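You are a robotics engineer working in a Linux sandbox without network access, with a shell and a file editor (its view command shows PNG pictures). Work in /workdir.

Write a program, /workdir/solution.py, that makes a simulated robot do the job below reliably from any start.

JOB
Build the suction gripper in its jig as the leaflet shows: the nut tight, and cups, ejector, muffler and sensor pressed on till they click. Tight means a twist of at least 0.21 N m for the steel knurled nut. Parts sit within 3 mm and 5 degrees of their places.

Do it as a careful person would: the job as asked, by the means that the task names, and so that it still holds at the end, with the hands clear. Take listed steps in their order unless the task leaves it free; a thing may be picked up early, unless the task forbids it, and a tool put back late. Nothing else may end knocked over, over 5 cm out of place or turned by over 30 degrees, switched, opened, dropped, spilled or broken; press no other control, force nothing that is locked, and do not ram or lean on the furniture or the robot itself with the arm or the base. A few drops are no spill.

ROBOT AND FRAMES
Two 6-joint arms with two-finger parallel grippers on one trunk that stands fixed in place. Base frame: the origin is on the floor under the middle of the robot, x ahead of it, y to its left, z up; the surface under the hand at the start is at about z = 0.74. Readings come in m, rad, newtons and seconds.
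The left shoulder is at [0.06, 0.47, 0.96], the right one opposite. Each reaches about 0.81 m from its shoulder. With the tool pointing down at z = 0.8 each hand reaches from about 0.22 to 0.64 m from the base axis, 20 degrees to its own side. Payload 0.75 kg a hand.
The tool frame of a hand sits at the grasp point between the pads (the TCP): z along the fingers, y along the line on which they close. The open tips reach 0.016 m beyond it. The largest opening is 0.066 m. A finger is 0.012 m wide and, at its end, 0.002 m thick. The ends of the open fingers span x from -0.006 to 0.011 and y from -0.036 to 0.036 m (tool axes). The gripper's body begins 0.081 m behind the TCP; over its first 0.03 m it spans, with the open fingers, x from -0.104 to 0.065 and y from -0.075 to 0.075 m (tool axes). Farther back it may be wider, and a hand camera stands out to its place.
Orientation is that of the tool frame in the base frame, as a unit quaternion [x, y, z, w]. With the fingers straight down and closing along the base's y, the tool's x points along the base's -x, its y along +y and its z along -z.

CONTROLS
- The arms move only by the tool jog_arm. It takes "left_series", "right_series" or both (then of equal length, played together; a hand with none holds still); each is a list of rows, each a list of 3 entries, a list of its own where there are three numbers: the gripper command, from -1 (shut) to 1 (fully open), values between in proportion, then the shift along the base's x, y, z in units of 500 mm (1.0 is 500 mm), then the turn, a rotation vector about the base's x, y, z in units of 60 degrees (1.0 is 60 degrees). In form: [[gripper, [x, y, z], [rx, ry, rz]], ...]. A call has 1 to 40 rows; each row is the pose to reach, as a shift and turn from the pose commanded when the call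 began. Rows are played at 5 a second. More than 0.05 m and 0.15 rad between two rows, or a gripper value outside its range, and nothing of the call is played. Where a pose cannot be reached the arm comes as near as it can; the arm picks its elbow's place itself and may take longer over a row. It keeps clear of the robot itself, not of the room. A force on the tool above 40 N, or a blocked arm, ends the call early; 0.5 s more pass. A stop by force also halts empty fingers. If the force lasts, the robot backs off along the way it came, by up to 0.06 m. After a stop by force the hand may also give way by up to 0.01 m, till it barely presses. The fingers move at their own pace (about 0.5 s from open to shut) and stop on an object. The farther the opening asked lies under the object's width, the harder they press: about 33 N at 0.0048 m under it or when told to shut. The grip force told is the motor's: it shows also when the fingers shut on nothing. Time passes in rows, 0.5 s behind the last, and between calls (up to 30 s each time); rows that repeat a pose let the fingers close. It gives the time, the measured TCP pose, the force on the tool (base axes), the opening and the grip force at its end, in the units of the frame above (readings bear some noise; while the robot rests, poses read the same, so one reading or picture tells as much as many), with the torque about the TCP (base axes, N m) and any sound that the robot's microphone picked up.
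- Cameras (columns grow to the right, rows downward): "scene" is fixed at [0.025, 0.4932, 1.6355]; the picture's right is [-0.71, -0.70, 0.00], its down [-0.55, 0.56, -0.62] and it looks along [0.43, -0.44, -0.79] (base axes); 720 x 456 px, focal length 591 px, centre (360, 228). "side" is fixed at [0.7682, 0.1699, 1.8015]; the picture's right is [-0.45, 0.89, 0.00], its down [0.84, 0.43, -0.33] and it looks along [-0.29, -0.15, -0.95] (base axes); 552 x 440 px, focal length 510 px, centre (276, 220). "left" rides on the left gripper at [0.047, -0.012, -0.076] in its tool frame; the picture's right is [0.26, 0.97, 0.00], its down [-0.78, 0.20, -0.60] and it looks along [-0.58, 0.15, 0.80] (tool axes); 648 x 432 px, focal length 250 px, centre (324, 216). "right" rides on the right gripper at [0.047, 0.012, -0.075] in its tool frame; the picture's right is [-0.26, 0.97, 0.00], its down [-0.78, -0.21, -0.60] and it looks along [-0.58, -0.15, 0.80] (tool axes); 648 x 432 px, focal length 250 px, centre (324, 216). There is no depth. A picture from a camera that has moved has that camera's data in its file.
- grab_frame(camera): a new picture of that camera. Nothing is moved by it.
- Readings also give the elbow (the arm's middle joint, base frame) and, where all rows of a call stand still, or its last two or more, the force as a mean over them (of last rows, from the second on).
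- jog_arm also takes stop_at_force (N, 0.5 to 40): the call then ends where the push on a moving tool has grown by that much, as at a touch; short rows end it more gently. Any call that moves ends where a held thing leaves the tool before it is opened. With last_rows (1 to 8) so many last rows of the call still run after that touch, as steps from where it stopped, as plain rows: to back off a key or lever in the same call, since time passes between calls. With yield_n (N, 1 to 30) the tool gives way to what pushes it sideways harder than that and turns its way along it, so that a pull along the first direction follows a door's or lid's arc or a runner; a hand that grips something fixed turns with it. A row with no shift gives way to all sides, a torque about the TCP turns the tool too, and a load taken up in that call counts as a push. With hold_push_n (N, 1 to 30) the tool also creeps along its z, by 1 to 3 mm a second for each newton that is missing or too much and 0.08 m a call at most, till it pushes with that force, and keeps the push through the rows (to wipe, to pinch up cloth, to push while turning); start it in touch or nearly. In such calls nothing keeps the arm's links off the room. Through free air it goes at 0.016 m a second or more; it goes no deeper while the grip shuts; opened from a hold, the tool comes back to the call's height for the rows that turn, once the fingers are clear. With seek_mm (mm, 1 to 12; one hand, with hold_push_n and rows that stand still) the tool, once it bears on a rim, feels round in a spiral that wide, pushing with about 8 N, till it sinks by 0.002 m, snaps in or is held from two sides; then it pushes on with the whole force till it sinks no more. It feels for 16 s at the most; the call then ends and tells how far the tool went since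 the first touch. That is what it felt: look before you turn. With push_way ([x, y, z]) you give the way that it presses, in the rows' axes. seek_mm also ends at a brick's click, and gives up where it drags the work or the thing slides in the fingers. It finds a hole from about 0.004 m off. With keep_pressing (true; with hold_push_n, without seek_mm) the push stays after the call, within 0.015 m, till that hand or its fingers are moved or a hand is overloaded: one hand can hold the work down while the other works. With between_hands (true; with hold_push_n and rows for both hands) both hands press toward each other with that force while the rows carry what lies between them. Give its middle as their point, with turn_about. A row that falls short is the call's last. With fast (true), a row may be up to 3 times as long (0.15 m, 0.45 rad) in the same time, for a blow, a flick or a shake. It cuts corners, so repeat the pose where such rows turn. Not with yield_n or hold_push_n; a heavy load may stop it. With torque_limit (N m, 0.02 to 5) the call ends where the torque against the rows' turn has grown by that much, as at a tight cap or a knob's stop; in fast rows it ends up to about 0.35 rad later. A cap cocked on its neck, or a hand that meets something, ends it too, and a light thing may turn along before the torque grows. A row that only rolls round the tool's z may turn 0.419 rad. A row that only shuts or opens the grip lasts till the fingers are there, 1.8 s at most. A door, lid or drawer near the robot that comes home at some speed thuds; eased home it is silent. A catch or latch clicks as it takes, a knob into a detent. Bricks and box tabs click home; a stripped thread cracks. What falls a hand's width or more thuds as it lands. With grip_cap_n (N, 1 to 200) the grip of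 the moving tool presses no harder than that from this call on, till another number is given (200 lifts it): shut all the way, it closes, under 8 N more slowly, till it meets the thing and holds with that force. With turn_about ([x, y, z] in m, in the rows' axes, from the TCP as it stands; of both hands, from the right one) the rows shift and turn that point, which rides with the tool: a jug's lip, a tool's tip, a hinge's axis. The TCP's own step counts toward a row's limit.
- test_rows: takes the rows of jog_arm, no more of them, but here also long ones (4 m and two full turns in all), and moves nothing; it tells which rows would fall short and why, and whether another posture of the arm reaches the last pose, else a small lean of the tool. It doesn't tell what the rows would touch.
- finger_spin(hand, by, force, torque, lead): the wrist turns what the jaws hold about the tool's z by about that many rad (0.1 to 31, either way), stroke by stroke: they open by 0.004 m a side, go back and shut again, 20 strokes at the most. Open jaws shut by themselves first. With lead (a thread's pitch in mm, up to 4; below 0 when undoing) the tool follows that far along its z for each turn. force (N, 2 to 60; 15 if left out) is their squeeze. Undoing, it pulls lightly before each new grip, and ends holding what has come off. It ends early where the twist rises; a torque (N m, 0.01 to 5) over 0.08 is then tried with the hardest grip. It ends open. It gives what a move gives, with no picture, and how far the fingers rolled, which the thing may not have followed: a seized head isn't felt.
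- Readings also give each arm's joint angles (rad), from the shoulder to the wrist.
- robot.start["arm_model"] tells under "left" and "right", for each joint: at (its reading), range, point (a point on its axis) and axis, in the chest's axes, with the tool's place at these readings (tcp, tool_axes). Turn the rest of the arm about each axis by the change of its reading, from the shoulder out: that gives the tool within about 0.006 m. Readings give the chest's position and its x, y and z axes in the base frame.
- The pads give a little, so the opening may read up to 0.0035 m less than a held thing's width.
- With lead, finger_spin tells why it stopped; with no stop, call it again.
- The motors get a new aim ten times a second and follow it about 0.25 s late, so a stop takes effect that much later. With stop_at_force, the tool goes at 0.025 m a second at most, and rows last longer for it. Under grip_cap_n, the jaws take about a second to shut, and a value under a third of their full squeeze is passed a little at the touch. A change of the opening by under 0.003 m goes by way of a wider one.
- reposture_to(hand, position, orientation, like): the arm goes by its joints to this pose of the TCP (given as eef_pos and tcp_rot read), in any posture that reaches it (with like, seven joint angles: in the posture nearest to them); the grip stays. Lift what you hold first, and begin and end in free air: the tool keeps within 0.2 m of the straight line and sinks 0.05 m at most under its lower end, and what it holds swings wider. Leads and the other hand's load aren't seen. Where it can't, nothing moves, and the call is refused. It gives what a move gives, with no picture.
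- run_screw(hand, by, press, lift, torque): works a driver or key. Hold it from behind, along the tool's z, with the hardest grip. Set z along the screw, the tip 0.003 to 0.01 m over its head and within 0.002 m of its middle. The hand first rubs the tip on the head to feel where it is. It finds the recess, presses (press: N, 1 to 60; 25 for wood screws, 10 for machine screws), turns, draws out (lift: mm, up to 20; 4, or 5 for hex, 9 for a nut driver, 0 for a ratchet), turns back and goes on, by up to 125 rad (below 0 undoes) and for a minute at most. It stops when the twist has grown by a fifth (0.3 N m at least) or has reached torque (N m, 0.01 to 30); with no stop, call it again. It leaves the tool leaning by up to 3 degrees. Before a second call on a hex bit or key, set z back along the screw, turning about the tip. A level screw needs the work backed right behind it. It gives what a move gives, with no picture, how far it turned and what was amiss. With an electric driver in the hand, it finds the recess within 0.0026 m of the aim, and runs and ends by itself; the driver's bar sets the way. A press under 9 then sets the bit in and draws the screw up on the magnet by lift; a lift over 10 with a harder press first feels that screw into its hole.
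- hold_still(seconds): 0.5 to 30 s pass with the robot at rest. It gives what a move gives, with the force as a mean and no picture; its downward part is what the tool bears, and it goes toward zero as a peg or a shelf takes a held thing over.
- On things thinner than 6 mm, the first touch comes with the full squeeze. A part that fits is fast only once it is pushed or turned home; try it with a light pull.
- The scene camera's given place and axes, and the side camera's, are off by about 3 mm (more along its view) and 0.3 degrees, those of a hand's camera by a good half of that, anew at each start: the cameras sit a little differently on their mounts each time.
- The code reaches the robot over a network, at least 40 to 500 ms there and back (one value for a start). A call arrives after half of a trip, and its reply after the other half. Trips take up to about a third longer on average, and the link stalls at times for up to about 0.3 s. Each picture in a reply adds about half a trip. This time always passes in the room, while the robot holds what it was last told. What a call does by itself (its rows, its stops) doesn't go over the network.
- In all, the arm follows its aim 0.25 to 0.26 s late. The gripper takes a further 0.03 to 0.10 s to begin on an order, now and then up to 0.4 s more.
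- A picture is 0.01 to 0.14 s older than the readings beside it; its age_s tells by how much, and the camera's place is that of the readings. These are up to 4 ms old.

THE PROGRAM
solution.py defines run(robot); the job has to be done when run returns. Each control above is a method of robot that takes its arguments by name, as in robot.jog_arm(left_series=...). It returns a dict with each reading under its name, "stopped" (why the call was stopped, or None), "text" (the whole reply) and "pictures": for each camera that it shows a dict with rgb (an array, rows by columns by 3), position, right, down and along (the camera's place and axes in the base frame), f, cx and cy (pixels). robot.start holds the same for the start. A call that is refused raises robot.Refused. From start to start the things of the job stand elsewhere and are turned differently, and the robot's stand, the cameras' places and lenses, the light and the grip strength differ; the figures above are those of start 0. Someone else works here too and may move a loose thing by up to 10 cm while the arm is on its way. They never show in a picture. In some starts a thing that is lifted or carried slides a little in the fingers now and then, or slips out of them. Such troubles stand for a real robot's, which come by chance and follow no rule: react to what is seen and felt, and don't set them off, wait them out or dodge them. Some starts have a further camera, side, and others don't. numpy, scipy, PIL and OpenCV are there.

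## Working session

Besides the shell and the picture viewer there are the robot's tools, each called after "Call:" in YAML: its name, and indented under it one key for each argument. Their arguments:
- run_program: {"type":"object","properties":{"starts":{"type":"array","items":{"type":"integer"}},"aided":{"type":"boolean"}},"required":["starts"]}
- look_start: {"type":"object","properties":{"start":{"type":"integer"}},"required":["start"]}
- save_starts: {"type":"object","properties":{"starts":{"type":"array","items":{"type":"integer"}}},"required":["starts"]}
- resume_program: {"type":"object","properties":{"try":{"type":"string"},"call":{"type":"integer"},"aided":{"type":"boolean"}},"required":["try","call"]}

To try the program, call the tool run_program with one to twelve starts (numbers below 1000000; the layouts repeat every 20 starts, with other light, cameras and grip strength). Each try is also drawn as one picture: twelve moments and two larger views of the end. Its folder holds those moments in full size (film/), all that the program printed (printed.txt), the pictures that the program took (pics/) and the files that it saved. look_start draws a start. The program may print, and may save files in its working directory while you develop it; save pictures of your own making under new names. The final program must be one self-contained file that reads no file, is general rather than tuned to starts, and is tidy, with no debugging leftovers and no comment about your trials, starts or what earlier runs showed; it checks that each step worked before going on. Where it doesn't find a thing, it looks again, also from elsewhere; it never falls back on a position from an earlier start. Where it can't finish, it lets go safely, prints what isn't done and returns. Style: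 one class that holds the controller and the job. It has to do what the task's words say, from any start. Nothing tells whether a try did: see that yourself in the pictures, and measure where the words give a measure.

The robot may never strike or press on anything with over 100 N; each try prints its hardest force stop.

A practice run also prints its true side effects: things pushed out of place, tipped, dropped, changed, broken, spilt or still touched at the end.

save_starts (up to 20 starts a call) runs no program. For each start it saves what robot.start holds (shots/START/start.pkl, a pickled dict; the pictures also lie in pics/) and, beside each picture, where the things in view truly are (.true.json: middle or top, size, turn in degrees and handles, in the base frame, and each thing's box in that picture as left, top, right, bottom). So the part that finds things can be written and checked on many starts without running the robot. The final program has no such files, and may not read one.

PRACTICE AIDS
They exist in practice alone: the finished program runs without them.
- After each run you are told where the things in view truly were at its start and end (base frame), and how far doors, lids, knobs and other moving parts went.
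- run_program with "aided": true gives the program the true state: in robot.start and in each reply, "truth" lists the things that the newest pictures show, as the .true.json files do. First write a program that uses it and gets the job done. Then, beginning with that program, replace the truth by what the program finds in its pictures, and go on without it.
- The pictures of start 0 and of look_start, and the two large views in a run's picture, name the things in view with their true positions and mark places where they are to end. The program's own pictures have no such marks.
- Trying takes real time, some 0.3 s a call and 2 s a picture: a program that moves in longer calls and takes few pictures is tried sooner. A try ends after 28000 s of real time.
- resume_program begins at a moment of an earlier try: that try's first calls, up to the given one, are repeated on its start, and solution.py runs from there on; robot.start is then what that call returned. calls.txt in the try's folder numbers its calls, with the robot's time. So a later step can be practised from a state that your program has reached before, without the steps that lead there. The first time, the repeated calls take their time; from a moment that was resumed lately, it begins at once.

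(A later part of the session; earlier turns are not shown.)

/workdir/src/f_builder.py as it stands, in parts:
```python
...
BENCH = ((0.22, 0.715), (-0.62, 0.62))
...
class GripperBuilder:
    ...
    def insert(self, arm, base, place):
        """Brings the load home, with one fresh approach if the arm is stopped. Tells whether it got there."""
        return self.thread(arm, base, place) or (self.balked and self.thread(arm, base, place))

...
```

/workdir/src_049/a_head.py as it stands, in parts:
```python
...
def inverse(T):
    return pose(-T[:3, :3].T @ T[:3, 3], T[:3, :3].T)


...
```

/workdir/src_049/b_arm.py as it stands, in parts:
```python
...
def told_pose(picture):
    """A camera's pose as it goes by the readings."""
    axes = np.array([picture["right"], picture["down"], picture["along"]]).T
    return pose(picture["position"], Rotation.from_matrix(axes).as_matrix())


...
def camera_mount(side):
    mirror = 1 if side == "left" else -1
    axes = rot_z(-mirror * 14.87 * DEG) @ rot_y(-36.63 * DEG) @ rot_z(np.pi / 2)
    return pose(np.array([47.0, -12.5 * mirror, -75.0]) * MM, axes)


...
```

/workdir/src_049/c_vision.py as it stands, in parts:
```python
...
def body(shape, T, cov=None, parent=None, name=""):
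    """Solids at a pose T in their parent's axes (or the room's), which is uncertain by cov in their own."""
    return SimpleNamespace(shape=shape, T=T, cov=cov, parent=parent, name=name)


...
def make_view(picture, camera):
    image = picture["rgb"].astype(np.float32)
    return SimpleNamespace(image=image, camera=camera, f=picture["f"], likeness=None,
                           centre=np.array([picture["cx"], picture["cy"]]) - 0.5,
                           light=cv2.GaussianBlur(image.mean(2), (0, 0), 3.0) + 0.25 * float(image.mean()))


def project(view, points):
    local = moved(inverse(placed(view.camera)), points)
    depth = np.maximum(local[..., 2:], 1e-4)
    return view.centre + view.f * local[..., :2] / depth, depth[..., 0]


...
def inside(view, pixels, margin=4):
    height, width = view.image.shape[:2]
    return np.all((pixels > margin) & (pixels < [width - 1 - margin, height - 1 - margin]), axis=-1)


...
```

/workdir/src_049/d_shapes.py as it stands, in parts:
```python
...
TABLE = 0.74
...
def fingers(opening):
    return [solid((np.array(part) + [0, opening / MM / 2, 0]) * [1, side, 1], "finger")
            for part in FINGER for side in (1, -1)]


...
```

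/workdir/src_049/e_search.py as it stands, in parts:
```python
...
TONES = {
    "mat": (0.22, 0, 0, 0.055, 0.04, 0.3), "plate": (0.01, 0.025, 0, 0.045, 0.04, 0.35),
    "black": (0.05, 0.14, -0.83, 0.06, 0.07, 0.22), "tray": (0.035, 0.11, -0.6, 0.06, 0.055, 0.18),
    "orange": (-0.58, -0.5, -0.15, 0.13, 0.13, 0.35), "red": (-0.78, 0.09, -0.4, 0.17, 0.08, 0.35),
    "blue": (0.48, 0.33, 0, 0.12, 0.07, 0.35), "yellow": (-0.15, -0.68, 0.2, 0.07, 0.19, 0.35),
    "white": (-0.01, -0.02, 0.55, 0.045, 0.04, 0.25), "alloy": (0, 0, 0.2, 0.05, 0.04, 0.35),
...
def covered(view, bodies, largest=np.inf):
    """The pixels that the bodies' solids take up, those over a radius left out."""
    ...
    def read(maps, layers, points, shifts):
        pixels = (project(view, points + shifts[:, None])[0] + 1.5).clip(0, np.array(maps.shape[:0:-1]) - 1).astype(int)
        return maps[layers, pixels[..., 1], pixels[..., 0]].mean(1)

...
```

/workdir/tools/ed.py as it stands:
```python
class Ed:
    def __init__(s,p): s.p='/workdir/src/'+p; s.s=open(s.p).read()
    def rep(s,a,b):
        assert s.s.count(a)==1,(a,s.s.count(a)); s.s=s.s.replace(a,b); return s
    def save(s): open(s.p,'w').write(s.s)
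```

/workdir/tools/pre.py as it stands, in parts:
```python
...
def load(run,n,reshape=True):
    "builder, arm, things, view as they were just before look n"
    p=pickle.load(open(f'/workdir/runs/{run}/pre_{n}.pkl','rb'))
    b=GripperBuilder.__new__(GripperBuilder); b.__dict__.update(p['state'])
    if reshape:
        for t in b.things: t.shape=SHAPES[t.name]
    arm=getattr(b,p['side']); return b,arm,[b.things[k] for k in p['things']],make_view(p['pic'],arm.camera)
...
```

View /workdir/v/s236.jpg

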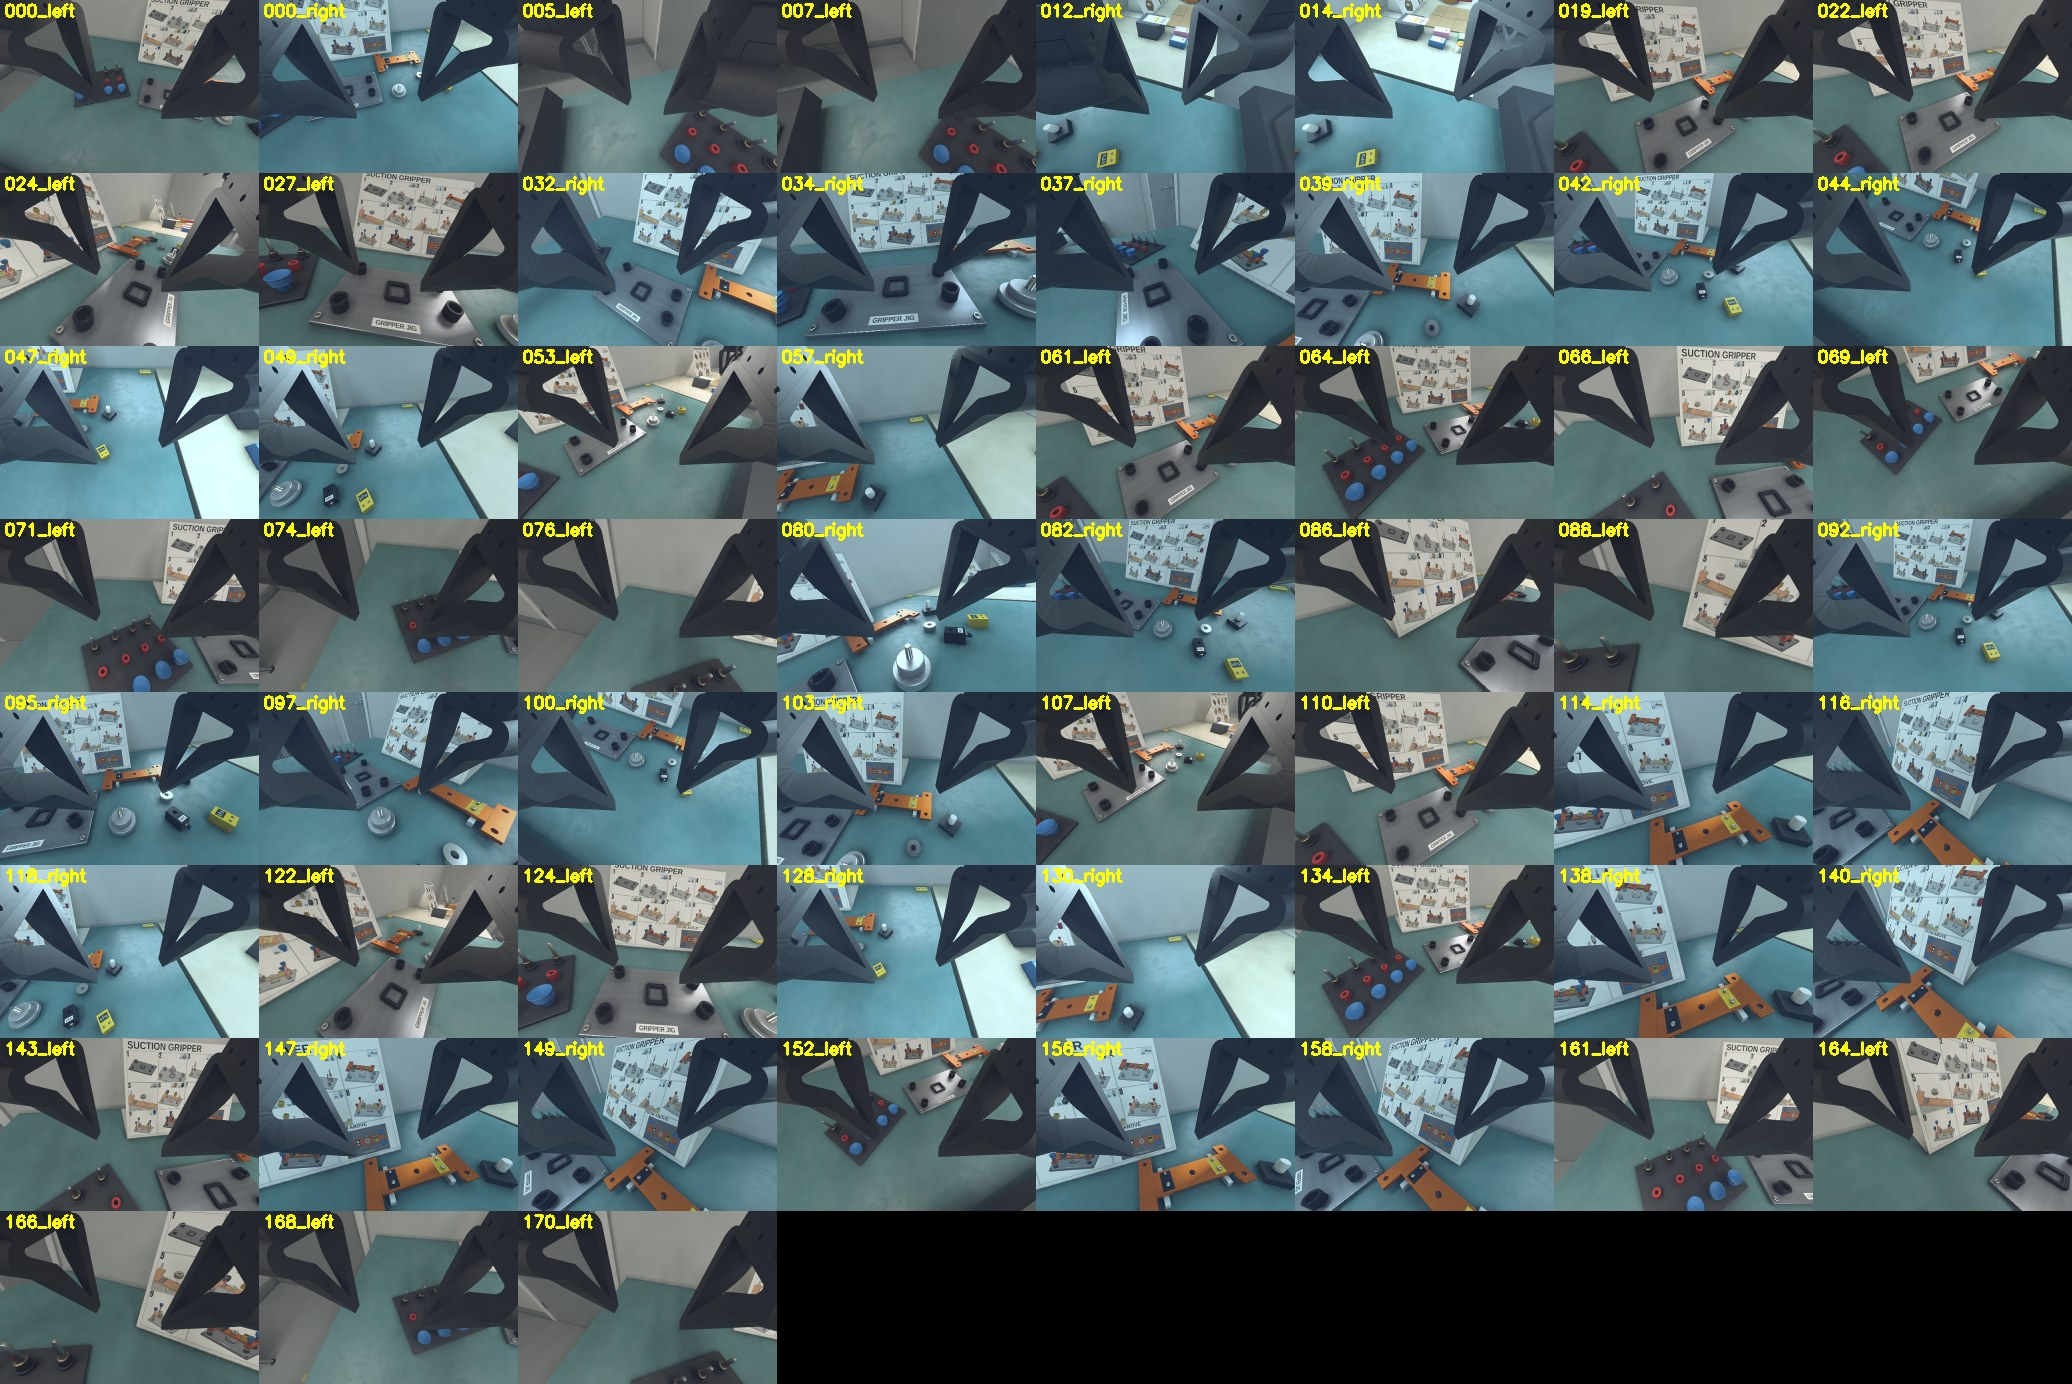

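View /workdir/v/ends.jpg

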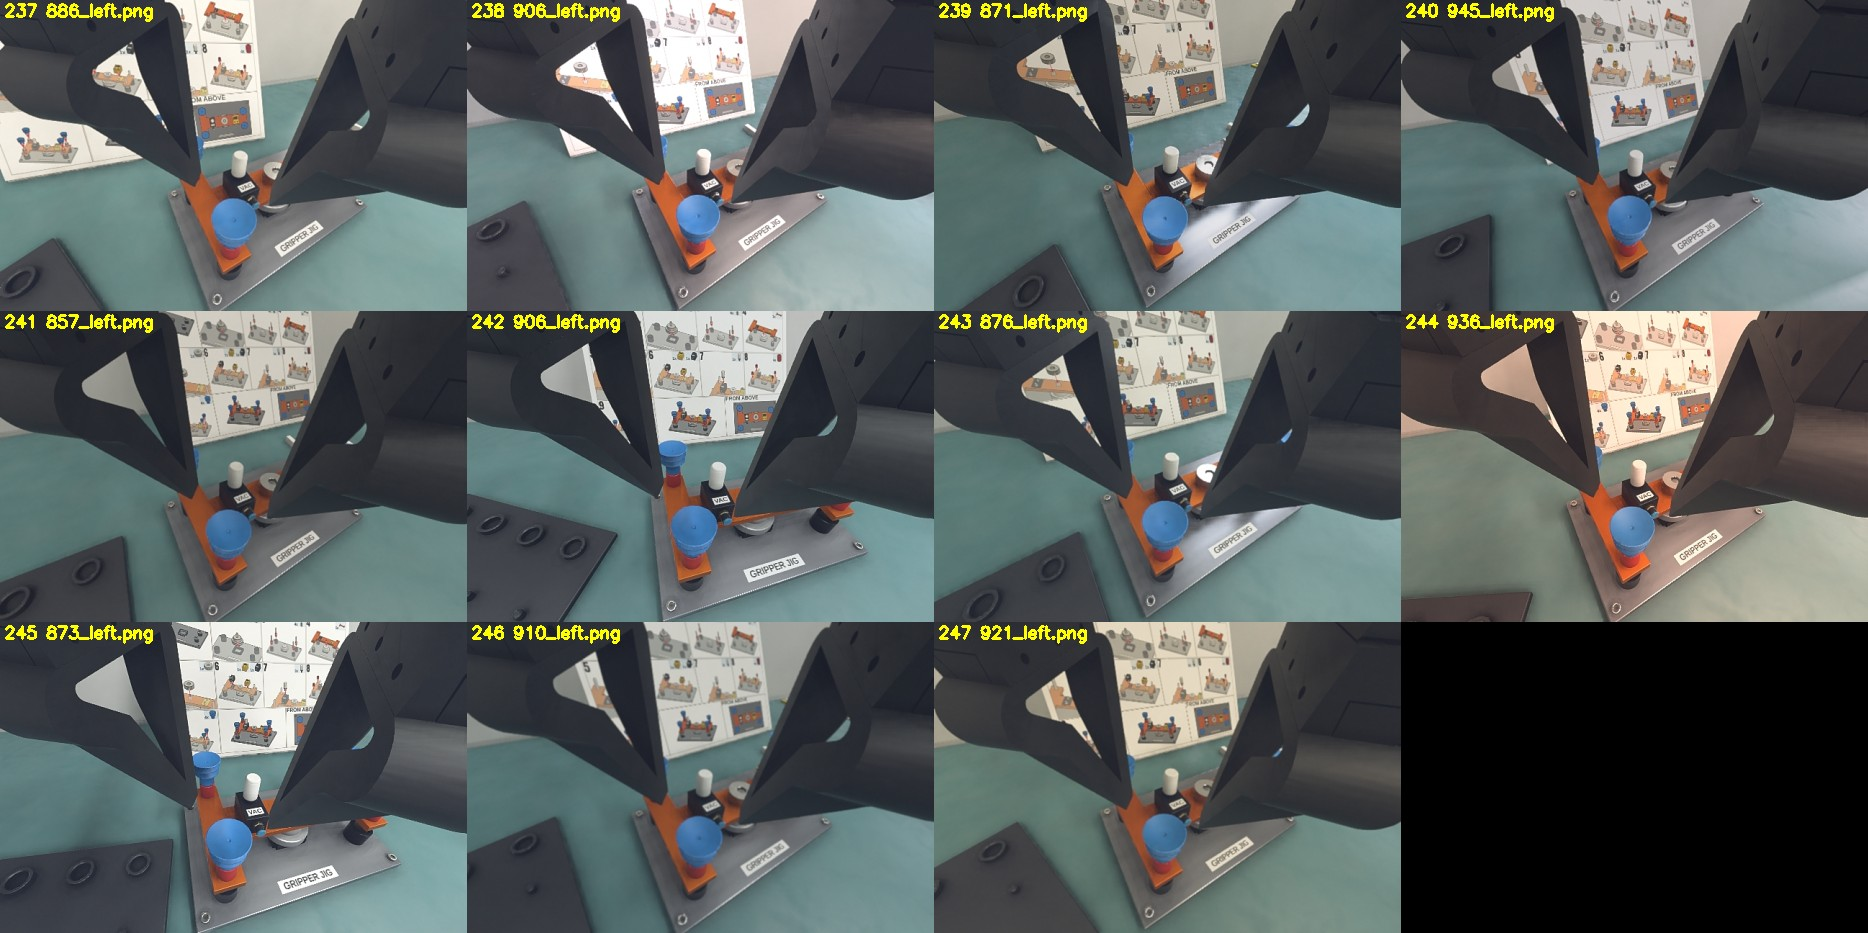

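```bash
cd /workdir; grep -n "def \|^[A-Z_]* = " src/c_vision.py src/e_search.py | cut -c1-150; sed -n 1,110p src/e_search.py; grep -n -A22 "def make_view" src/c_vision.py; cat tools/t_slide.py | head -30; cat runs/049_start236/pics/095_right.json
```

```text
src/c_vision.py:5:COLOURS = {
src/c_vision.py:11:STUFF = {name: k for k, name in enumerate(COLOURS)}
src/c_vision.py:12:RGB = np.array(list(COLOURS.values()), float)
src/c_vision.py:13:VIVID = np.isin(list(COLOURS), ["orange", "red", "blue", "yellow"])
src/c_vision.py:14:FICKLE = np.isin(list(COLOURS), ["steel", "brass", "hole", "room"])
src/c_vision.py:17:def solid(corners, stuff, points=(), steps=(), lathe=None):
src/c_vision.py:27:def block(x, y, z, stuff, foot=True):
src/c_vision.py:42:def turned(profile, stuff, at=(0, 0), rims=True):
src/c_vision.py:61:def disc(radius, z, stuff, at=(0, 0)):
src/c_vision.py:66:def outline(lathe, eye):
src/c_vision.py:85:def body(shape, T, cov=None, parent=None, name=""):
src/c_vision.py:90:def placed(thing):
src/c_vision.py:94:def rides_on(thing, other):
src/c_vision.py:98:def make_view(picture, camera):
src/c_vision.py:105:def project(view, points):
src/c_vision.py:111:def sight_lines(view, pixels):
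src/c_vision.py:116:def inside(view, pixels, margin=4):
src/c_vision.py:121:def sample(image, pixels):
src/c_vision.py:128:def cast(eye, lines, bodies):
src/c_vision.py:153:def edge_pixels(view, edges):
src/c_vision.py:164:def evenly(weights, count):
src/c_vision.py:169:def keep_edges(edges, chosen):
src/c_vision.py:175:def visible_edges(view, bodies, others):
src/c_vision.py:214:def runs_along(view, edges, bodies):
src/c_vision.py:223:def contrast(edges, slopes, light):
src/c_vision.py:229:def pixel_jacobian(view, edges, points, free):
src/c_vision.py:246:def nearest_edges(view, edges, pixels, normals, doubt):
src/c_vision.py:264:def prior_information(free):
src/c_vision.py:271:def refine(sightings, free, priors, doubts):
src/c_vision.py:294:def coarse_guesses(view, edges, free, count):
src/c_vision.py:324:def support(edges, thing=None):
src/c_vision.py:333:def align(view, bodies, free, others, count=4):
src/e_search.py:6:TONES = {
src/e_search.py:18:def likeness(view):
src/e_search.py:30:def cloud_of(bodies):
src/e_search.py:34:def rendering(view, bodies, side=36):
src/e_search.py:46:def resemblance(view, bodies, others):
src/e_search.py:60:def template(view, bodies):
src/e_search.py:82:def covered(view, bodies, largest=np.inf):
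src/e_search.py:93:def edge_maps(view, hidden, reach):
src/e_search.py:106:def likely_poses(view, bodies, rests, period, area, hidden, floor, count):
src/e_search.py:117:    def read(maps, layers, points, shifts):
src/e_search.py:153:def resting_spread(T, period, shift_mm, turn_deg, sink_mm=0.15, lean_deg=0.15):
src/e_search.py:160:def held_spread(T, shift_mm, turn_deg):
src/e_search.py:168:def boss_merits(view, flange, others, yaws):


# ---------------------------------------------------------------- finding things by their colours

# Logarithms of green over red, of blue over green and of the brightness over the mat's: means, then deviations.
TONES = {
    "mat": (0.22, 0, 0, 0.055, 0.04, 0.3), "plate": (0.01, 0.025, 0, 0.045, 0.04, 0.35),
    "black": (0.05, 0.14, -0.83, 0.06, 0.07, 0.22), "tray": (0.035, 0.11, -0.6, 0.06, 0.055, 0.18),
    "orange": (-0.58, -0.5, -0.15, 0.13, 0.13, 0.35), "red": (-0.78, 0.09, -0.4, 0.17, 0.08, 0.35),
    "blue": (0.48, 0.33, 0, 0.12, 0.07, 0.35), "yellow": (-0.15, -0.68, 0.2, 0.07, 0.19, 0.35),
    "white": (-0.01, -0.02, 0.55, 0.045, 0.04, 0.25), "alloy": (0, 0, 0.2, 0.05, 0.04, 0.35),
    "steel": (0.01, -0.01, 0.05, 0.06, 0.055, 0.45), "hole": (0, 0.08, -0.6, 0.3, 0.15, 0.4),
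    "room": (0, 0, 0, 9, 9, 9), "finger": (0.04, 0.1, -0.6, 0.15, 0.15, 0.5),
    "brass": (-0.09, -0.18, 0, 0.06, 0.04, 0.45),
}


def likeness(view):
    """For each stuff and pixel, from 0 to 1, how well the pixel's colour suits that stuff."""
    if view.likeness is None:
        logs = np.log(cv2.GaussianBlur(view.image, (0, 0), 0.7) + 6)
        tones = np.dstack([logs[..., 1] - logs[..., 0], logs[..., 2] - logs[..., 1], logs.mean(2)])
        on_mat = (np.abs(tones[..., 0] - 0.22) < 0.11) & (np.abs(tones[..., 1]) < 0.07)
        tones[..., 2] -= np.median(tones[..., 2][on_mat] if on_mat.sum() > 2000 else tones[..., 2])
        table = np.array([TONES[name] for name in COLOURS], np.float32)
        view.likeness = np.array([1 / (1 + (np.sum(((tones - t[:3]) / t[3:]) ** 2, 2) / 7) ** 2) for t in table])
    return view.likeness


def cloud_of(bodies):
    return np.vstack([moved(placed(b), part.corners) for b in bodies for part in b.shape])


def rendering(view, bodies, side=36):
    """A square grid of pixels over the bodies, with what each would show if nothing else were there."""
    eye = placed(view.camera)[:3, 3]
    corners = project(view, cloud_of(bodies))[0].clip(-400, 1100)
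    low, high = corners.min(0), corners.max(0)
    rim = 0.14 * (high - low).min() + 2
    pixels = np.stack(np.meshgrid(*np.linspace(low - rim, high + rim, side).T), -1).reshape(-1, 2)
    lines = sight_lines(view, pixels)
    depth, stuff, _ = cast(eye, lines, bodies)
    return pixels, lines, depth, stuff


def resemblance(view, bodies, others):
    """How well the colours suit the bodies where these should show, and what share of them should."""
    pixels, lines, depth, stuff = rendering(view, bodies)
    others = [b for b in others if not any(b is own for own in bodies)]
    shown = (depth < cast(placed(view.camera)[:3, 3], lines, others)[0] + 0.3 * MM) & inside(view, pixels, 1)
    shown &= np.isfinite(depth)
    if not shown.any():
        return 0.0, 0.0
    columns, rows = pixels[shown].round().astype(int).T
    weight = np.bincount(stuff[shown])[stuff[shown]] ** -0.3
    suits = likeness(view)[stuff[shown], rows, columns]
    return float(weight @ suits / weight.sum()), float(shown.sum() / np.isfinite(depth).sum())


def template(view, bodies):
    """Points on the bodies with their stuff, points just outside their outline, and points on their edges with the
    directions across these."""
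    side = 28
    _, lines, depth, stuff = rendering(view, bodies, side)
    hit, edges = np.isfinite(depth), visible_edges(view, bodies, [])
    if hit.sum() < 8 or edges.weight.sum() < 3:
        return None
    mask = hit.reshape(side, side).astype(np.uint8)
    around = np.flatnonzero(cv2.dilate(mask, np.ones((5, 5))) > cv2.dilate(mask, np.ones((3, 3))))
    around = around[evenly(np.ones(len(around)), 24)]
    chosen = np.flatnonzero(hit)[evenly(np.bincount(stuff[hit])[stuff[hit]] ** -0.5, 60)]
    eye = placed(view.camera)[:3, 3]
    within = eye + lines[chosen] * depth[chosen, None]
    keep_edges(edges, evenly(edges.weight * np.where(edges.outer, 1, 0.3), 40))
    on_edges, _, normals, _ = edge_pixels(view, edges)
    return SimpleNamespace(
        within=within, stuff=stuff[chosen], main=np.bincount(stuff[hit]).argmax(), edges=on_edges,
        beside=eye + lines[around] * ((within[:, 2].mean() - eye[2]) / lines[around, 2])[:, None],
        directions=(np.arctan2(normals[:, 1], normals[:, 0]) * 8 / np.pi).round().astype(int) % 8)


def covered(view, bodies, largest=np.inf):
    """The pixels that the bodies' solids take up, those over a radius left out."""
    mask = np.zeros(view.image.shape[:2], np.uint8)
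    for thing in bodies:
        for part in thing.shape:
            pixels, depth = project(view, moved(placed(thing), part.corners))
            if depth.max() > 0.01 and part.radius < largest:
                cv2.fillConvexPoly(mask, cv2.convexHull(pixels.clip(-9000, 9000).astype(np.int32)), 1)
    return mask > 0


def edge_maps(view, hidden, reach):
    """For eight directions and each pixel, from 0 to 1, how plainly an edge across that direction passes near."""
    smooth = cv2.GaussianBlur(view.image, (0, 0), 0.8)
    across, down = (cv2.Sobel(smooth, cv2.CV_32F, 1 - k, k, scale=0.125) for k in (0, 1))
    whole = np.sqrt(np.sum(across ** 2 + down ** 2, axis=2)) + 1e-6
    hidden, maps = cv2.dilate(hidden.astype(np.uint8), np.ones((3, 3))) > 0, []
    for angle in np.arange(8) * np.pi / 8:
        slope = np.linalg.norm(across * np.cos(angle) + down * np.sin(angle), axis=2)
        plain = np.where(hidden, 0.3, np.tanh(slope / view.light / 0.08) * (slope / whole) ** 12)
        maps.append(cv2.dilate(plain.astype(np.float32), np.ones((2 * reach + 1,) * 2)))
    return np.array(maps)


def likely_poses(view, bodies, rests, period, area, hidden, floor, count):
    """The poses of the first body that suit a picture's colours and edges best, for each way that it may rest on a
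    floor, from a grid over an area and all turns."""
    leader, before = bodies[0], bodies[0].T
    leader.T = np.eye(4)
98:def make_view(picture, camera):
99-    image = picture["rgb"].astype(np.float32)
100-    return SimpleNamespace(image=image, camera=camera, f=picture["f"], likeness=None,
101-                           centre=np.array([picture["cx"], picture["cy"]]) - 0.5,
102-                           light=cv2.GaussianBlur(image.mean(2), (0, 0), 3.0) + 0.25 * float(image.mean()))
103-
104-
105-def project(view, points):
106-    local = moved(inverse(placed(view.camera)), points)
107-    depth = np.maximum(local[..., 2:], 1e-4)
108-    return view.centre + view.f * local[..., :2] / depth, depth[..., 0]
109-
110-
111-def sight_lines(view, pixels):
112-    local = np.c_[(np.reshape(pixels, (-1, 2)) - view.centre) / view.f, np.ones(np.size(pixels) // 2)]
113-    return unit(local) @ placed(view.camera)[:3, :3].T
114-
115-
116-def inside(view, pixels, margin=4):
117-    height, width = view.image.shape[:2]
118-    return np.all((pixels > margin) & (pixels < [width - 1 - margin, height - 1 - margin]), axis=-1)
119-
120-
exec(open('/workdir/tools/pre.py').read())
import json,sys,time
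sys.path.insert(0,'/workdir/tools')
from mont import mont
def pic(n):
    d='/workdir/runs/039_start213/pics/'+n
    p=json.load(open(d+'.json')); p['rgb']=cv2.imread(d+'.png')[...,::-1]; return p
def ov(view,part,scene):
    e=visible_edges(view,[part],scene); px=edge_pixels(view,e)[1]
    im=cv2.resize(np.clip(view.image*1.5,0,255).astype(np.uint8)[...,::-1],None,fx=2,fy=2,interpolation=cv2.INTER_CUBIC)
    for p in px: cv2.circle(im,tuple(((p+.5)*2*16-8).astype(int)),12,(0,255,0),-1,cv2.LINE_AA,4)
    return im[::-1,::-1][280:800,460:860]
b,arm,things,view=load('040_start213',107); part=things[0]; T0=part.prior; ims=[]
for n,op in (('161_right',.0145),('165_right',.0068),('167_right',.0068),('179_right',.0068),('182_right',.0068),('220_right',.0068),('227_right',.0068)):
    p=pic(n); b.note_pose(arm,told_pose(p)@inverse(arm.told_mount),arm.q)
    arm.opening=op; arm.hand.shape=fingers(op); view=make_view(p,arm.camera); t=time.time()
    b.look(arm,part,view=view)
    P=placed(part); print(n,part.seen,round(b.evidence(view,part,b.things+[arm.hand]),2),(twist_between(T0,part.T)/U6).round(1),'at',(P[:3,3]*1e3).round(1),'lean',round(lean_of(P)/DEG,1),'tilt',round(180-lean_of(arm.hand.T)/DEG),round(time.time()-t,1))
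    ims.append(ov(view,part,b.things+[arm.hand]))
cv2.imwrite('/workdir/v/slide.png',mont(ims,4))
{"position": [0.3567, -0.1738, 0.9399], "right": [0.0671, 0.9922, 0.1048], "down": [0.5214, -0.1244, 0.8442], "along": [0.8507, -0.0021, -0.5257], "f": 250.3, "cx": 324.0, "cy": 216.0, "age_s": 0.106}
```

```bash
cd /workdir; cat > /tmp/cast.py <<'EOF'
import glob,cv2,numpy as np,os,pickle
def tones(f):
    im=cv2.imread(f)[...,::-1].astype(np.float32); l=np.log(cv2.GaussianBlur(im,(0,0),0.7)+6)
    return np.dstack([l[...,1]-l[...,0],l[...,2]-l[...,1],l.mean(2)])[::4,::4].reshape(-1,3)
def mat(t):
    m=np.array([0.24,0.0])
    for k in range(5):
        on=(np.abs(t[:,0]-m[0])<0.11)&(np.abs(t[:,1]-m[1])<0.09)&(t[:,2]>np.percentile(t[:,2],35))
        if on.sum()<100: return np.full(2,np.nan)
        m=np.median(t[on,:2],0)
    return m
out=[]
for d in sorted(glob.glob('runs/04[39]_*')+glob.glob('runs/039_*')):
    for side in ('left','right'):
        fs=sorted(glob.glob(f'{d}/pics/*_{side}.png'),key=lambda f:int(os.path.basename(f).split('_')[0]))
        if len(fs)<5: continue
        ms=np.array([mat(tones(f)) for f in fs[:24:2]])
        out.append((d[5:],side,np.nanmedian(ms,0),np.nanstd(ms,0),ms[0]))
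for o in sorted(out,key=lambda o:o[2][1]): print(o[0],o[1],o[2].round(3),o[3].round(3),o[4].round(3))
EOF
python3 /tmp/cast.py; grep -l "flange was not where" runs/*/printed.txt; cat tools/pre.py; ls runs/042_start133/pre_* | wc -l
```

```text
049_start247 left [ 0.203 -0.07 ] [0.011 0.014] [ 0.206 -0.069]
043_start233 left [ 0.183 -0.063] [0.015 0.005] [ 0.197 -0.063]
043_start229 right [ 0.19  -0.059] [0.027 0.006] [ 0.22 -0.06]
039_start217 left [ 0.219 -0.059] [0.01  0.015] [ 0.22  -0.058]
043_start225 right [ 0.154 -0.053] [0.017 0.016] [ 0.156 -0.054]
043_start233 right [ 0.227 -0.049] [0.01  0.005] [ 0.219 -0.051]
043_start229 left [ 0.231 -0.046] [0.017 0.006] [ 0.231 -0.047]
039_start222 left [ 0.259 -0.038] [0.014 0.006] [ 0.27  -0.043]
049_start242 right [ 0.194 -0.032] [0.008 0.001] [ 0.188 -0.032]
039_start222 right [ 0.235 -0.031] [0.008 0.005] [ 0.232 -0.032]
039_start217 right [ 0.229 -0.03 ] [0.008 0.019] [ 0.229 -0.018]
049_start237 left [ 0.225 -0.026] [0.011 0.003] [ 0.223 -0.024]
049_start243 left [ 0.245 -0.023] [0.018 0.01 ] [ 0.24  -0.019]
043_start232 left [ 0.255 -0.022] [0.018 0.003] [ 0.284 -0.015]
049_start241 left [ 0.235 -0.018] [0.015 0.002] [ 0.236 -0.018]
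043_start232 right [ 0.211 -0.017] [0.014 0.007] [ 0.214 -0.021]
039_start221 left [ 0.233 -0.017] [0.014 0.007] [ 0.24  -0.016]
049_start239 left [ 0.233 -0.016] [0.009 0.015] [ 0.231 -0.008]
043_start230 left [ 0.182 -0.014] [0.022 0.003] [ 0.194 -0.016]
039_start212 right [ 0.232 -0.013] [0.007 0.006] [ 0.239 -0.017]
039_start216 right [ 0.207 -0.012] [0.012 0.002] [ 0.198 -0.012]
043_start227 right [ 0.238 -0.011] [0.008 0.002] [ 0.226 -0.011]
049_start237 right [ 0.232 -0.009] [0.009 0.003] [ 0.236 -0.009]
043_start225 left [ 0.209 -0.009] [0.009 0.003] [ 0.208 -0.008]
039_start216 left [ 0.232 -0.008] [0.012 0.003] [ 0.248 -0.006]
049_start236 left [ 0.262 -0.002] [0.01  0.003] [0.257 0.001]
049_start244 right [ 0.237 -0.002] [0.013 0.004] [ 0.226 -0.004]
039_start218 left [ 0.21  -0.001] [0.012 0.013] [ 0.221 -0.023]
049_start238 right [ 0.203 -0.001] [0.011 0.01 ] [ 0.197 -0.003]
049_start247 right [ 0.237 -0.001] [0.018 0.019] [ 0.241 -0.   ]
039_start219 left [ 0.268 -0.   ] [0.012 0.003] [0.275 0.004]
049_start238 left [0.165 0.   ] [0.013 0.008] [ 0.185 -0.002]
043_start224 left [0.219 0.   ] [0.011 0.003] [0.227 0.004]
049_start241 right [0.249 0.001] [0.01  0.007] [ 0.255 -0.001]
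043_start224 right [0.214 0.001] [0.012 0.009] [ 0.222 -0.005]
043_start231 left [0.211 0.002] [0.015 0.012] [0.212 0.004]
049_start243 right [0.249 0.002] [0.02  0.007] [0.228 0.002]
049_start246 left [0.252 0.003] [0.018 0.003] [0.263 0.006]
049_start245 left [0.258 0.005] [0.023 0.003] [0.269 0.01 ]
049_start245 right [0.281 0.006] [0.011 0.002] [0.264 0.004]
043_start234 left [0.231 0.006] [0.015 0.003] [0.238 0.008]
049_start240 left [0.215 0.006] [0.012 0.003] [0.217 0.007]
043_start228 right [0.232 0.007] [0.014 0.004] [0.224 0.008]
039_start219 right [0.323 0.007] [0.008 0.004] [0.318 0.007]
049_start242 left [0.248 0.008] [0.018 0.002] [0.26  0.007]
049_start246 right [0.266 0.008] [0.009 0.004] [0.253 0.006]
043_start226 right [0.225 0.009] [0.011 0.009] [0.226 0.007]
049_start239 right [0.227 0.009] [0.02  0.015] [0.236 0.008]
043_start231 right [0.195 0.01 ] [0.013 0.009] [0.188 0.006]
039_start221 right [0.228 0.012] [0.009 0.005] [0.228 0.007]
039_start215 left [0.24  0.013] [0.014 0.003] [0.244 0.013]
043_start226 left [0.222 0.014] [0.012 0.011] [0.23  0.012]
043_start230 right [0.189 0.014] [0.013 0.003] [0.184 0.014]
043_start234 right [0.24  0.014] [0.016 0.006] [0.242 0.016]
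043_start227 left [0.239 0.017] [0.016 0.003] [0.244 0.017]
039_start220 left [0.206 0.02 ] [0.011 0.002] [0.207 0.02 ]
039_start215 right [0.269 0.021] [0.01  0.007] [0.277 0.023]
039_start212 left [0.226 0.022] [0.007 0.003] [0.227 0.026]
039_start213 right [0.233 0.024] [0.017 0.015] [0.24  0.025]
039_start214 right [0.221 0.026] [0.01  0.003] [0.22  0.025]
039_start218 right [0.225 0.026] [0.007 0.011] [0.219 0.013]
043_start235 right [0.27  0.027] [0.009 0.003] [0.266 0.029]
039_start220 right [0.23  0.029] [0.016 0.003] [0.23  0.028]
039_start214 left [0.253 0.032] [0.014 0.001] [0.255 0.034]
049_start240 right [0.234 0.033] [0.023 0.005] [0.228 0.025]
039_start223 right [0.247 0.035] [0.012 0.001] [0.244 0.035]
043_start228 left [0.302 0.037] [0.017 0.002] [0.302 0.042]
039_start223 left [0.268 0.047] [0.021 0.003] [0.286 0.051]
039_start213 left [0.269 0.053] [0.014 0.003] [0.27  0.054]
049_start236 right [0.185 0.061] [0.013 0.02 ] [0.185 0.057]
043_start235 left [0.347 0.079] [0.106 0.012] [0.367 0.076]
049_start244 left [nan nan] [nan nan] [nan nan]
runs/043_start225/printed.txt
runs/043_start228/printed.txt
runs/049_start236/printed.txt
exec(open('/workdir/tools/dev.py').read())
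exec(compile(open('/workdir/src/f_builder.py').read(),'f','exec'))
U6 = np.array([MM] * 3 + [DEG] * 3)
def load(run,n,reshape=True):
    "builder, arm, things, view as they were just before look n"
    p=pickle.load(open(f'/workdir/runs/{run}/pre_{n}.pkl','rb'))
    b=GripperBuilder.__new__(GripperBuilder); b.__dict__.update(p['state'])
    if reshape:
        for t in b.things: t.shape=SHAPES[t.name]
    arm=getattr(b,p['side']); return b,arm,[b.things[k] for k in p['things']],make_view(p['pic'],arm.camera)
def raw(view,centre,w,h,zoom):
    x0=int(np.clip(centre[0]-w/2,0,view.image.shape[1]-w));y0=int(np.clip(centre[1]-h/2,0,view.image.shape[0]-h))
    im=view.image[y0:y0+h,x0:x0+w]; im=np.clip(im*min(2.5,115/im.mean()),0,255).astype(np.uint8)[::-1,::-1,::-1]
    return cv2.resize(im,None,fx=zoom,fy=zoom,interpolation=cv2.INTER_CUBIC)
65/tmp/cast.py:18: RuntimeWarning: All-NaN slice encountered
  out.append((d[5:],side,np.nanmedian(ms,0),np.nanstd(ms,0),ms[0]))
numpy/lib/_nanfunctions_impl.py:2015: RuntimeWarning: Degrees of freedom <= 0 for slice.
  var = nanvar(a, axis=axis, dtype=dtype, out=out, ddof=ddof,
```

```bash
cd /workdir; cat > /tmp/e3.py <<'EOF'
import sys; sys.path.insert(0,'tools')
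from ed import Ed
e=Ed('e_search.py')
e.rep('''def likeness(view):
    """For each stuff and pixel, from 0 to 1, how well the pixel's colour suits that stuff."""
    if view.likeness is None:
        logs = np.log(cv2.GaussianBlur(view.image, (0, 0), 0.7) + 6)
        tones = np.dstack([logs[..., 1] - logs[..., 0], logs[..., 2] - logs[..., 1], logs.mean(2)])
''','''def tones_of(view):
    logs = np.log(cv2.GaussianBlur(view.image, (0, 0), 0.7) + 6)
    return np.dstack([logs[..., 1] - logs[..., 0], logs[..., 2] - logs[..., 1], logs.mean(2)])


def bench_tones(view, hand, area):
    """The hues that a picture shows at points all over an area of the table, where the fingers leave them free."""
    points = np.stack(np.meshgrid(*(np.arange(*span, 0.01) for span in area), [TABLE]), -1).reshape(-1, 3)
    pixels = project(view, points)[0]
    columns, rows = pixels[inside(view, pixels)].round().astype(int).T
    return tones_of(view)[rows, columns, :2][~covered(view, [hand])[rows, columns]]


def white_balance(hues):
    """The gains that take an unusual colour cast off a camera. The commonest green on the bench is the mat's."""
    tried = hues[::len(hues) // 200 + 1]
    tried = tried[tried[:, 0] >= np.median(tried[:, 0])]
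    alike = np.linalg.norm(tried[:, None] - hues, axis=2) < 0.04
    cast = hues[alike[alike.sum(1).argmax()]].mean(0) - TONES["mat"][:2]
    excess = cast - cast.clip(-0.03, 0.03)
    return np.exp([excess[0], 0, -excess[1]]).astype(np.float32)


def likeness(view):
    """For each stuff and pixel, from 0 to 1, how well the pixel's colour suits that stuff."""
    if view.likeness is None:
        tones = tones_of(view)
''')
e.s=e.s.replace("    cast = hues[alike","    tint = hues[alike").replace("excess = cast - cast.clip","excess = tint - tint.clip")
e.save()
EOF
python3 /tmp/e3.py; cat > /tmp/cast2.py <<'EOF'
exec(open('/workdir/tools/pre.py').read())
import glob,json,os
def view_of(f,side,opening=0.066):
    p=json.load(open(f[:-4]+'.json')); p['rgb']=cv2.imread(f)[...,::-1]
    hand=body(fingers(opening),told_pose({k:np.array(v) if isinstance(v,list) else v for k,v in p.items()})@inverse(camera_mount(side)))
    return make_view(p,body([],camera_mount(side),parent=hand)),hand
if __name__=='__main__':
  for d in sorted(glob.glob('runs/04[39]_*')+glob.glob('runs/039_*')):
    row=[]
    for side in ('left','right'):
        fs=sorted(glob.glob(f'{d}/pics/*_{side}.png'),key=lambda f:int(os.path.basename(f).split('_')[0]))[1:]
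        pool=[bench_tones(*view_of(f,side),BENCH) for f in fs[:7]]
        g=[np.log(white_balance(np.vstack(pool[:k])))[[0,2]]*[1,-1] for k in (1,2,3,5,7)]
        row.append(f'{side} n{len(pool[0])} '+' '.join('%5.2f/%5.2f'%tuple(x) for x in g))
    print(d[-3:],' | '.join(row))
EOF
python3 /tmp/cast2.py
```

```text
212 left n1013  0.00/-0.00  0.00/-0.00  0.00/-0.00  0.00/-0.00  0.00/-0.00 | right n1043  0.00/-0.00  0.00/-0.00  0.00/-0.00  0.00/-0.00  0.00/-0.00
213 left n1003  0.01/ 0.02  0.01/ 0.02  0.02/ 0.02  0.02/ 0.03  0.03/ 0.02 | right n1055  0.01/ 0.03  0.01/ 0.03  0.00/ 0.01  0.00/-0.00  0.00/ 0.00
214 left n993  0.00/ 0.00  0.00/ 0.00  0.00/ 0.00  0.00/ 0.00  0.00/ 0.00 | right n1051  0.00/-0.00  0.00/-0.00  0.00/-0.00  0.00/-0.00  0.00/-0.00
215 left n1010  0.00/-0.00  0.00/-0.00  0.00/-0.00  0.00/-0.00  0.00/-0.00 | right n1049  0.03/ 0.01  0.04/ 0.01  0.03/ 0.00  0.02/-0.00  0.02/-0.00
216 left n1002  0.00/-0.00  0.00/-0.00  0.00/-0.00  0.00/-0.00  0.00/-0.00 | right n1045  0.00/-0.00  0.00/-0.00  0.00/-0.00  0.00/-0.00  0.00/-0.00
217 left n1018  0.00/-0.03  0.00/-0.04  0.00/-0.03  0.00/-0.02  0.00/-0.03 | right n1054  0.00/-0.00  0.00/-0.00  0.00/-0.00  0.00/-0.02  0.00/-0.00
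218 left n1007  0.00/-0.01  0.00/-0.00  0.00/-0.00  0.00/-0.00  0.00/-0.00 | right n1049  0.00/-0.00  0.00/-0.00  0.00/-0.00  0.00/-0.00  0.00/-0.00
219 left n998  0.03/-0.00  0.03/-0.00  0.03/-0.00  0.03/-0.00  0.03/-0.00 | right n1054  0.08/-0.00  0.08/-0.00  0.07/-0.00  0.07/-0.00  0.07/-0.00
220 left n1025  0.00/-0.00  0.00/-0.00  0.00/-0.00  0.00/-0.00  0.00/-0.00 | right n1048  0.00/-0.00  0.00/-0.00  0.00/-0.00  0.00/-0.00  0.00/-0.00
221 left n1007  0.00/-0.00  0.00/-0.00  0.00/-0.00  0.00/-0.00  0.00/-0.00 | right n1048  0.00/-0.00  0.00/-0.00  0.00/-0.00  0.00/-0.00  0.00/-0.00
222 left n1002  0.01/-0.02  0.02/-0.02  0.02/-0.01  0.02/-0.01  0.02/-0.01 | right n1051  0.00/-0.00  0.00/-0.00  0.00/-0.00  0.00/-0.00  0.00/-0.00
223 left n1011  0.04/ 0.02  0.04/ 0.02  0.04/ 0.02  0.03/ 0.02  0.03/ 0.02 | right n1058  0.00/ 0.00  0.00/ 0.01  0.00/ 0.01  0.00/ 0.00  0.00/ 0.00
224 left n1013  0.00/-0.00  0.00/-0.00  0.00/-0.00  0.00/-0.00  0.00/-0.00 | right n1046  0.00/-0.00  0.00/-0.00  0.00/-0.00  0.00/-0.00  0.00/-0.00
225 left n1016  0.00/-0.00  0.00/-0.00  0.00/-0.00  0.00/-0.00  0.00/-0.00 | right n1050 -0.01/-0.00 -0.02/-0.00 -0.03/-0.01 -0.04/-0.02 -0.03/-0.02
226 left n1004  0.00/-0.00  0.00/-0.00  0.00/-0.00  0.00/-0.00  0.00/-0.00 | right n1036  0.00/-0.00  0.00/-0.00  0.00/-0.00  0.00/-0.00  0.00/-0.00
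227 left n1004  0.00/-0.00  0.00/-0.00  0.00/-0.00  0.00/-0.00  0.00/-0.00 | right n1059  0.00/-0.00  0.00/-0.00  0.00/-0.00  0.00/-0.00  0.00/-0.00
228 left n1009  0.07/ 0.01  0.07/ 0.01  0.06/ 0.01  0.06/ 0.01  0.06/ 0.01 | right n1045  0.00/-0.00  0.00/-0.00  0.00/-0.00  0.00/-0.00  0.00/-0.00
229 left n1009  0.00/-0.02  0.00/-0.02  0.00/-0.02  0.00/-0.02  0.00/-0.02 | right n1051  0.00/-0.02  0.00/-0.02  0.00/-0.03  0.00/-0.03  0.00/-0.03
230 left n1012  0.00/-0.00  0.00/-0.00  0.00/-0.00  0.00/-0.00  0.00/-0.00 | right n1051 -0.01/-0.00 -0.02/-0.00  0.00/-0.00  0.00/-0.00  0.00/-0.00
231 left n1007  0.00/-0.00  0.00/-0.00  0.00/-0.00  0.00/-0.00  0.00/-0.00 | right n1066  0.00/-0.00 -0.00/-0.00  0.00/-0.00 -0.00/-0.00  0.00/-0.00
232 left n1010  0.04/-0.00  0.04/-0.00  0.04/-0.00  0.02/-0.00  0.03/-0.00 | right n1041  0.00/-0.00  0.00/-0.00  0.00/-0.00  0.00/-0.00  0.00/-0.00
233 left n1000  0.00/-0.03  0.00/-0.03  0.00/-0.03 -0.00/-0.03  0.00/-0.03 | right n1052  0.00/-0.02  0.00/-0.02  0.00/-0.02  0.00/-0.02  0.00/-0.02
234 left n997  0.00/-0.00  0.00/-0.00  0.00/-0.00  0.00/-0.00  0.00/-0.00 | right n1042  0.00/-0.00  0.00/-0.00  0.01/-0.00  0.00/-0.00  0.00/-0.00
235 left n1007  0.09/ 0.04  0.11/ 0.04  0.12/ 0.05  0.12/ 0.05  0.12/ 0.05 | right n1053  0.00/ 0.00  0.00/ 0.00  0.01/-0.00  0.02/-0.00  0.02/-0.00
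236 left n1013  0.00/-0.00  0.01/-0.00  0.01/-0.00  0.01/-0.00  0.01/-0.00 | right n1048  0.18/ 0.05  0.18/ 0.05  0.18/ 0.06  0.18/ 0.06  0.18/ 0.06
237 left n1010  0.00/-0.00  0.00/-0.00  0.00/-0.00  0.00/-0.00  0.00/-0.00 | right n1043  0.00/-0.00  0.00/-0.00  0.00/-0.00  0.00/-0.00  0.00/-0.00
238 left n1003 -0.01/-0.00 -0.01/-0.00 -0.01/-0.00 -0.02/-0.00 -0.01/-0.00 | right n1029  0.00/-0.00  0.00/-0.00  0.00/-0.00  0.00/-0.00  0.00/-0.00
239 left n1006  0.00/-0.00  0.00/-0.00  0.00/-0.00  0.00/-0.00  0.00/-0.00 | right n1045  0.00/-0.00  0.00/-0.00  0.00/-0.00  0.00/-0.00  0.00/-0.00
240 left n1005  0.00/-0.00  0.00/-0.00  0.00/-0.00  0.00/-0.00  0.00/-0.00 | right n1039  0.00/ 0.01  0.00/ 0.01  0.00/-0.00  0.00/-0.00  0.00/-0.00
241 left n1009  0.00/-0.00  0.00/-0.00  0.00/-0.00  0.00/-0.00  0.00/-0.00 | right n1038  0.00/-0.00  0.00/-0.00  0.00/-0.00  0.00/-0.00  0.01/-0.00
242 left n1008  0.00/-0.00  0.00/-0.00  0.01/-0.00  0.01/-0.00  0.01/-0.00 | right n1031 -0.00/-0.00 -0.00/-0.00  0.00/-0.00  0.00/-0.00  0.00/-0.00
243 left n1004  0.00/-0.00  0.00/-0.00  0.01/-0.00  0.00/-0.00  0.00/-0.00 | right n1031  0.00/-0.00  0.00/-0.00  0.00/-0.00  0.00/-0.00  0.00/-0.00
244 left n1010 -0.13/-0.06 -0.13/-0.06 -0.13/-0.07 -0.13/-0.07 -0.13/-0.07 | right n1033  0.00/-0.00  0.00/-0.00  0.00/-0.00  0.00/-0.00  0.00/-0.00
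245 left n997  0.04/-0.00  0.04/-0.00  0.03/-0.00  0.02/-0.00  0.02/-0.00 | right n1041  0.01/-0.00  0.02/-0.00  0.03/-0.00  0.02/-0.00  0.03/-0.00
246 left n1017  0.02/-0.00  0.02/-0.00  0.02/-0.00  0.01/-0.00  0.02/-0.00 | right n1043  0.00/-0.00  0.00/-0.00  0.01/-0.00  0.01/-0.00  0.02/-0.00
247 left n1005  0.00/-0.04  0.00/-0.04  0.00/-0.04  0.00/-0.04  0.00/-0.04 | right n1038  0.00/ 0.00  0.00/ 0.00  0.00/-0.00  0.00/-0.00  0.00/-0.00
```

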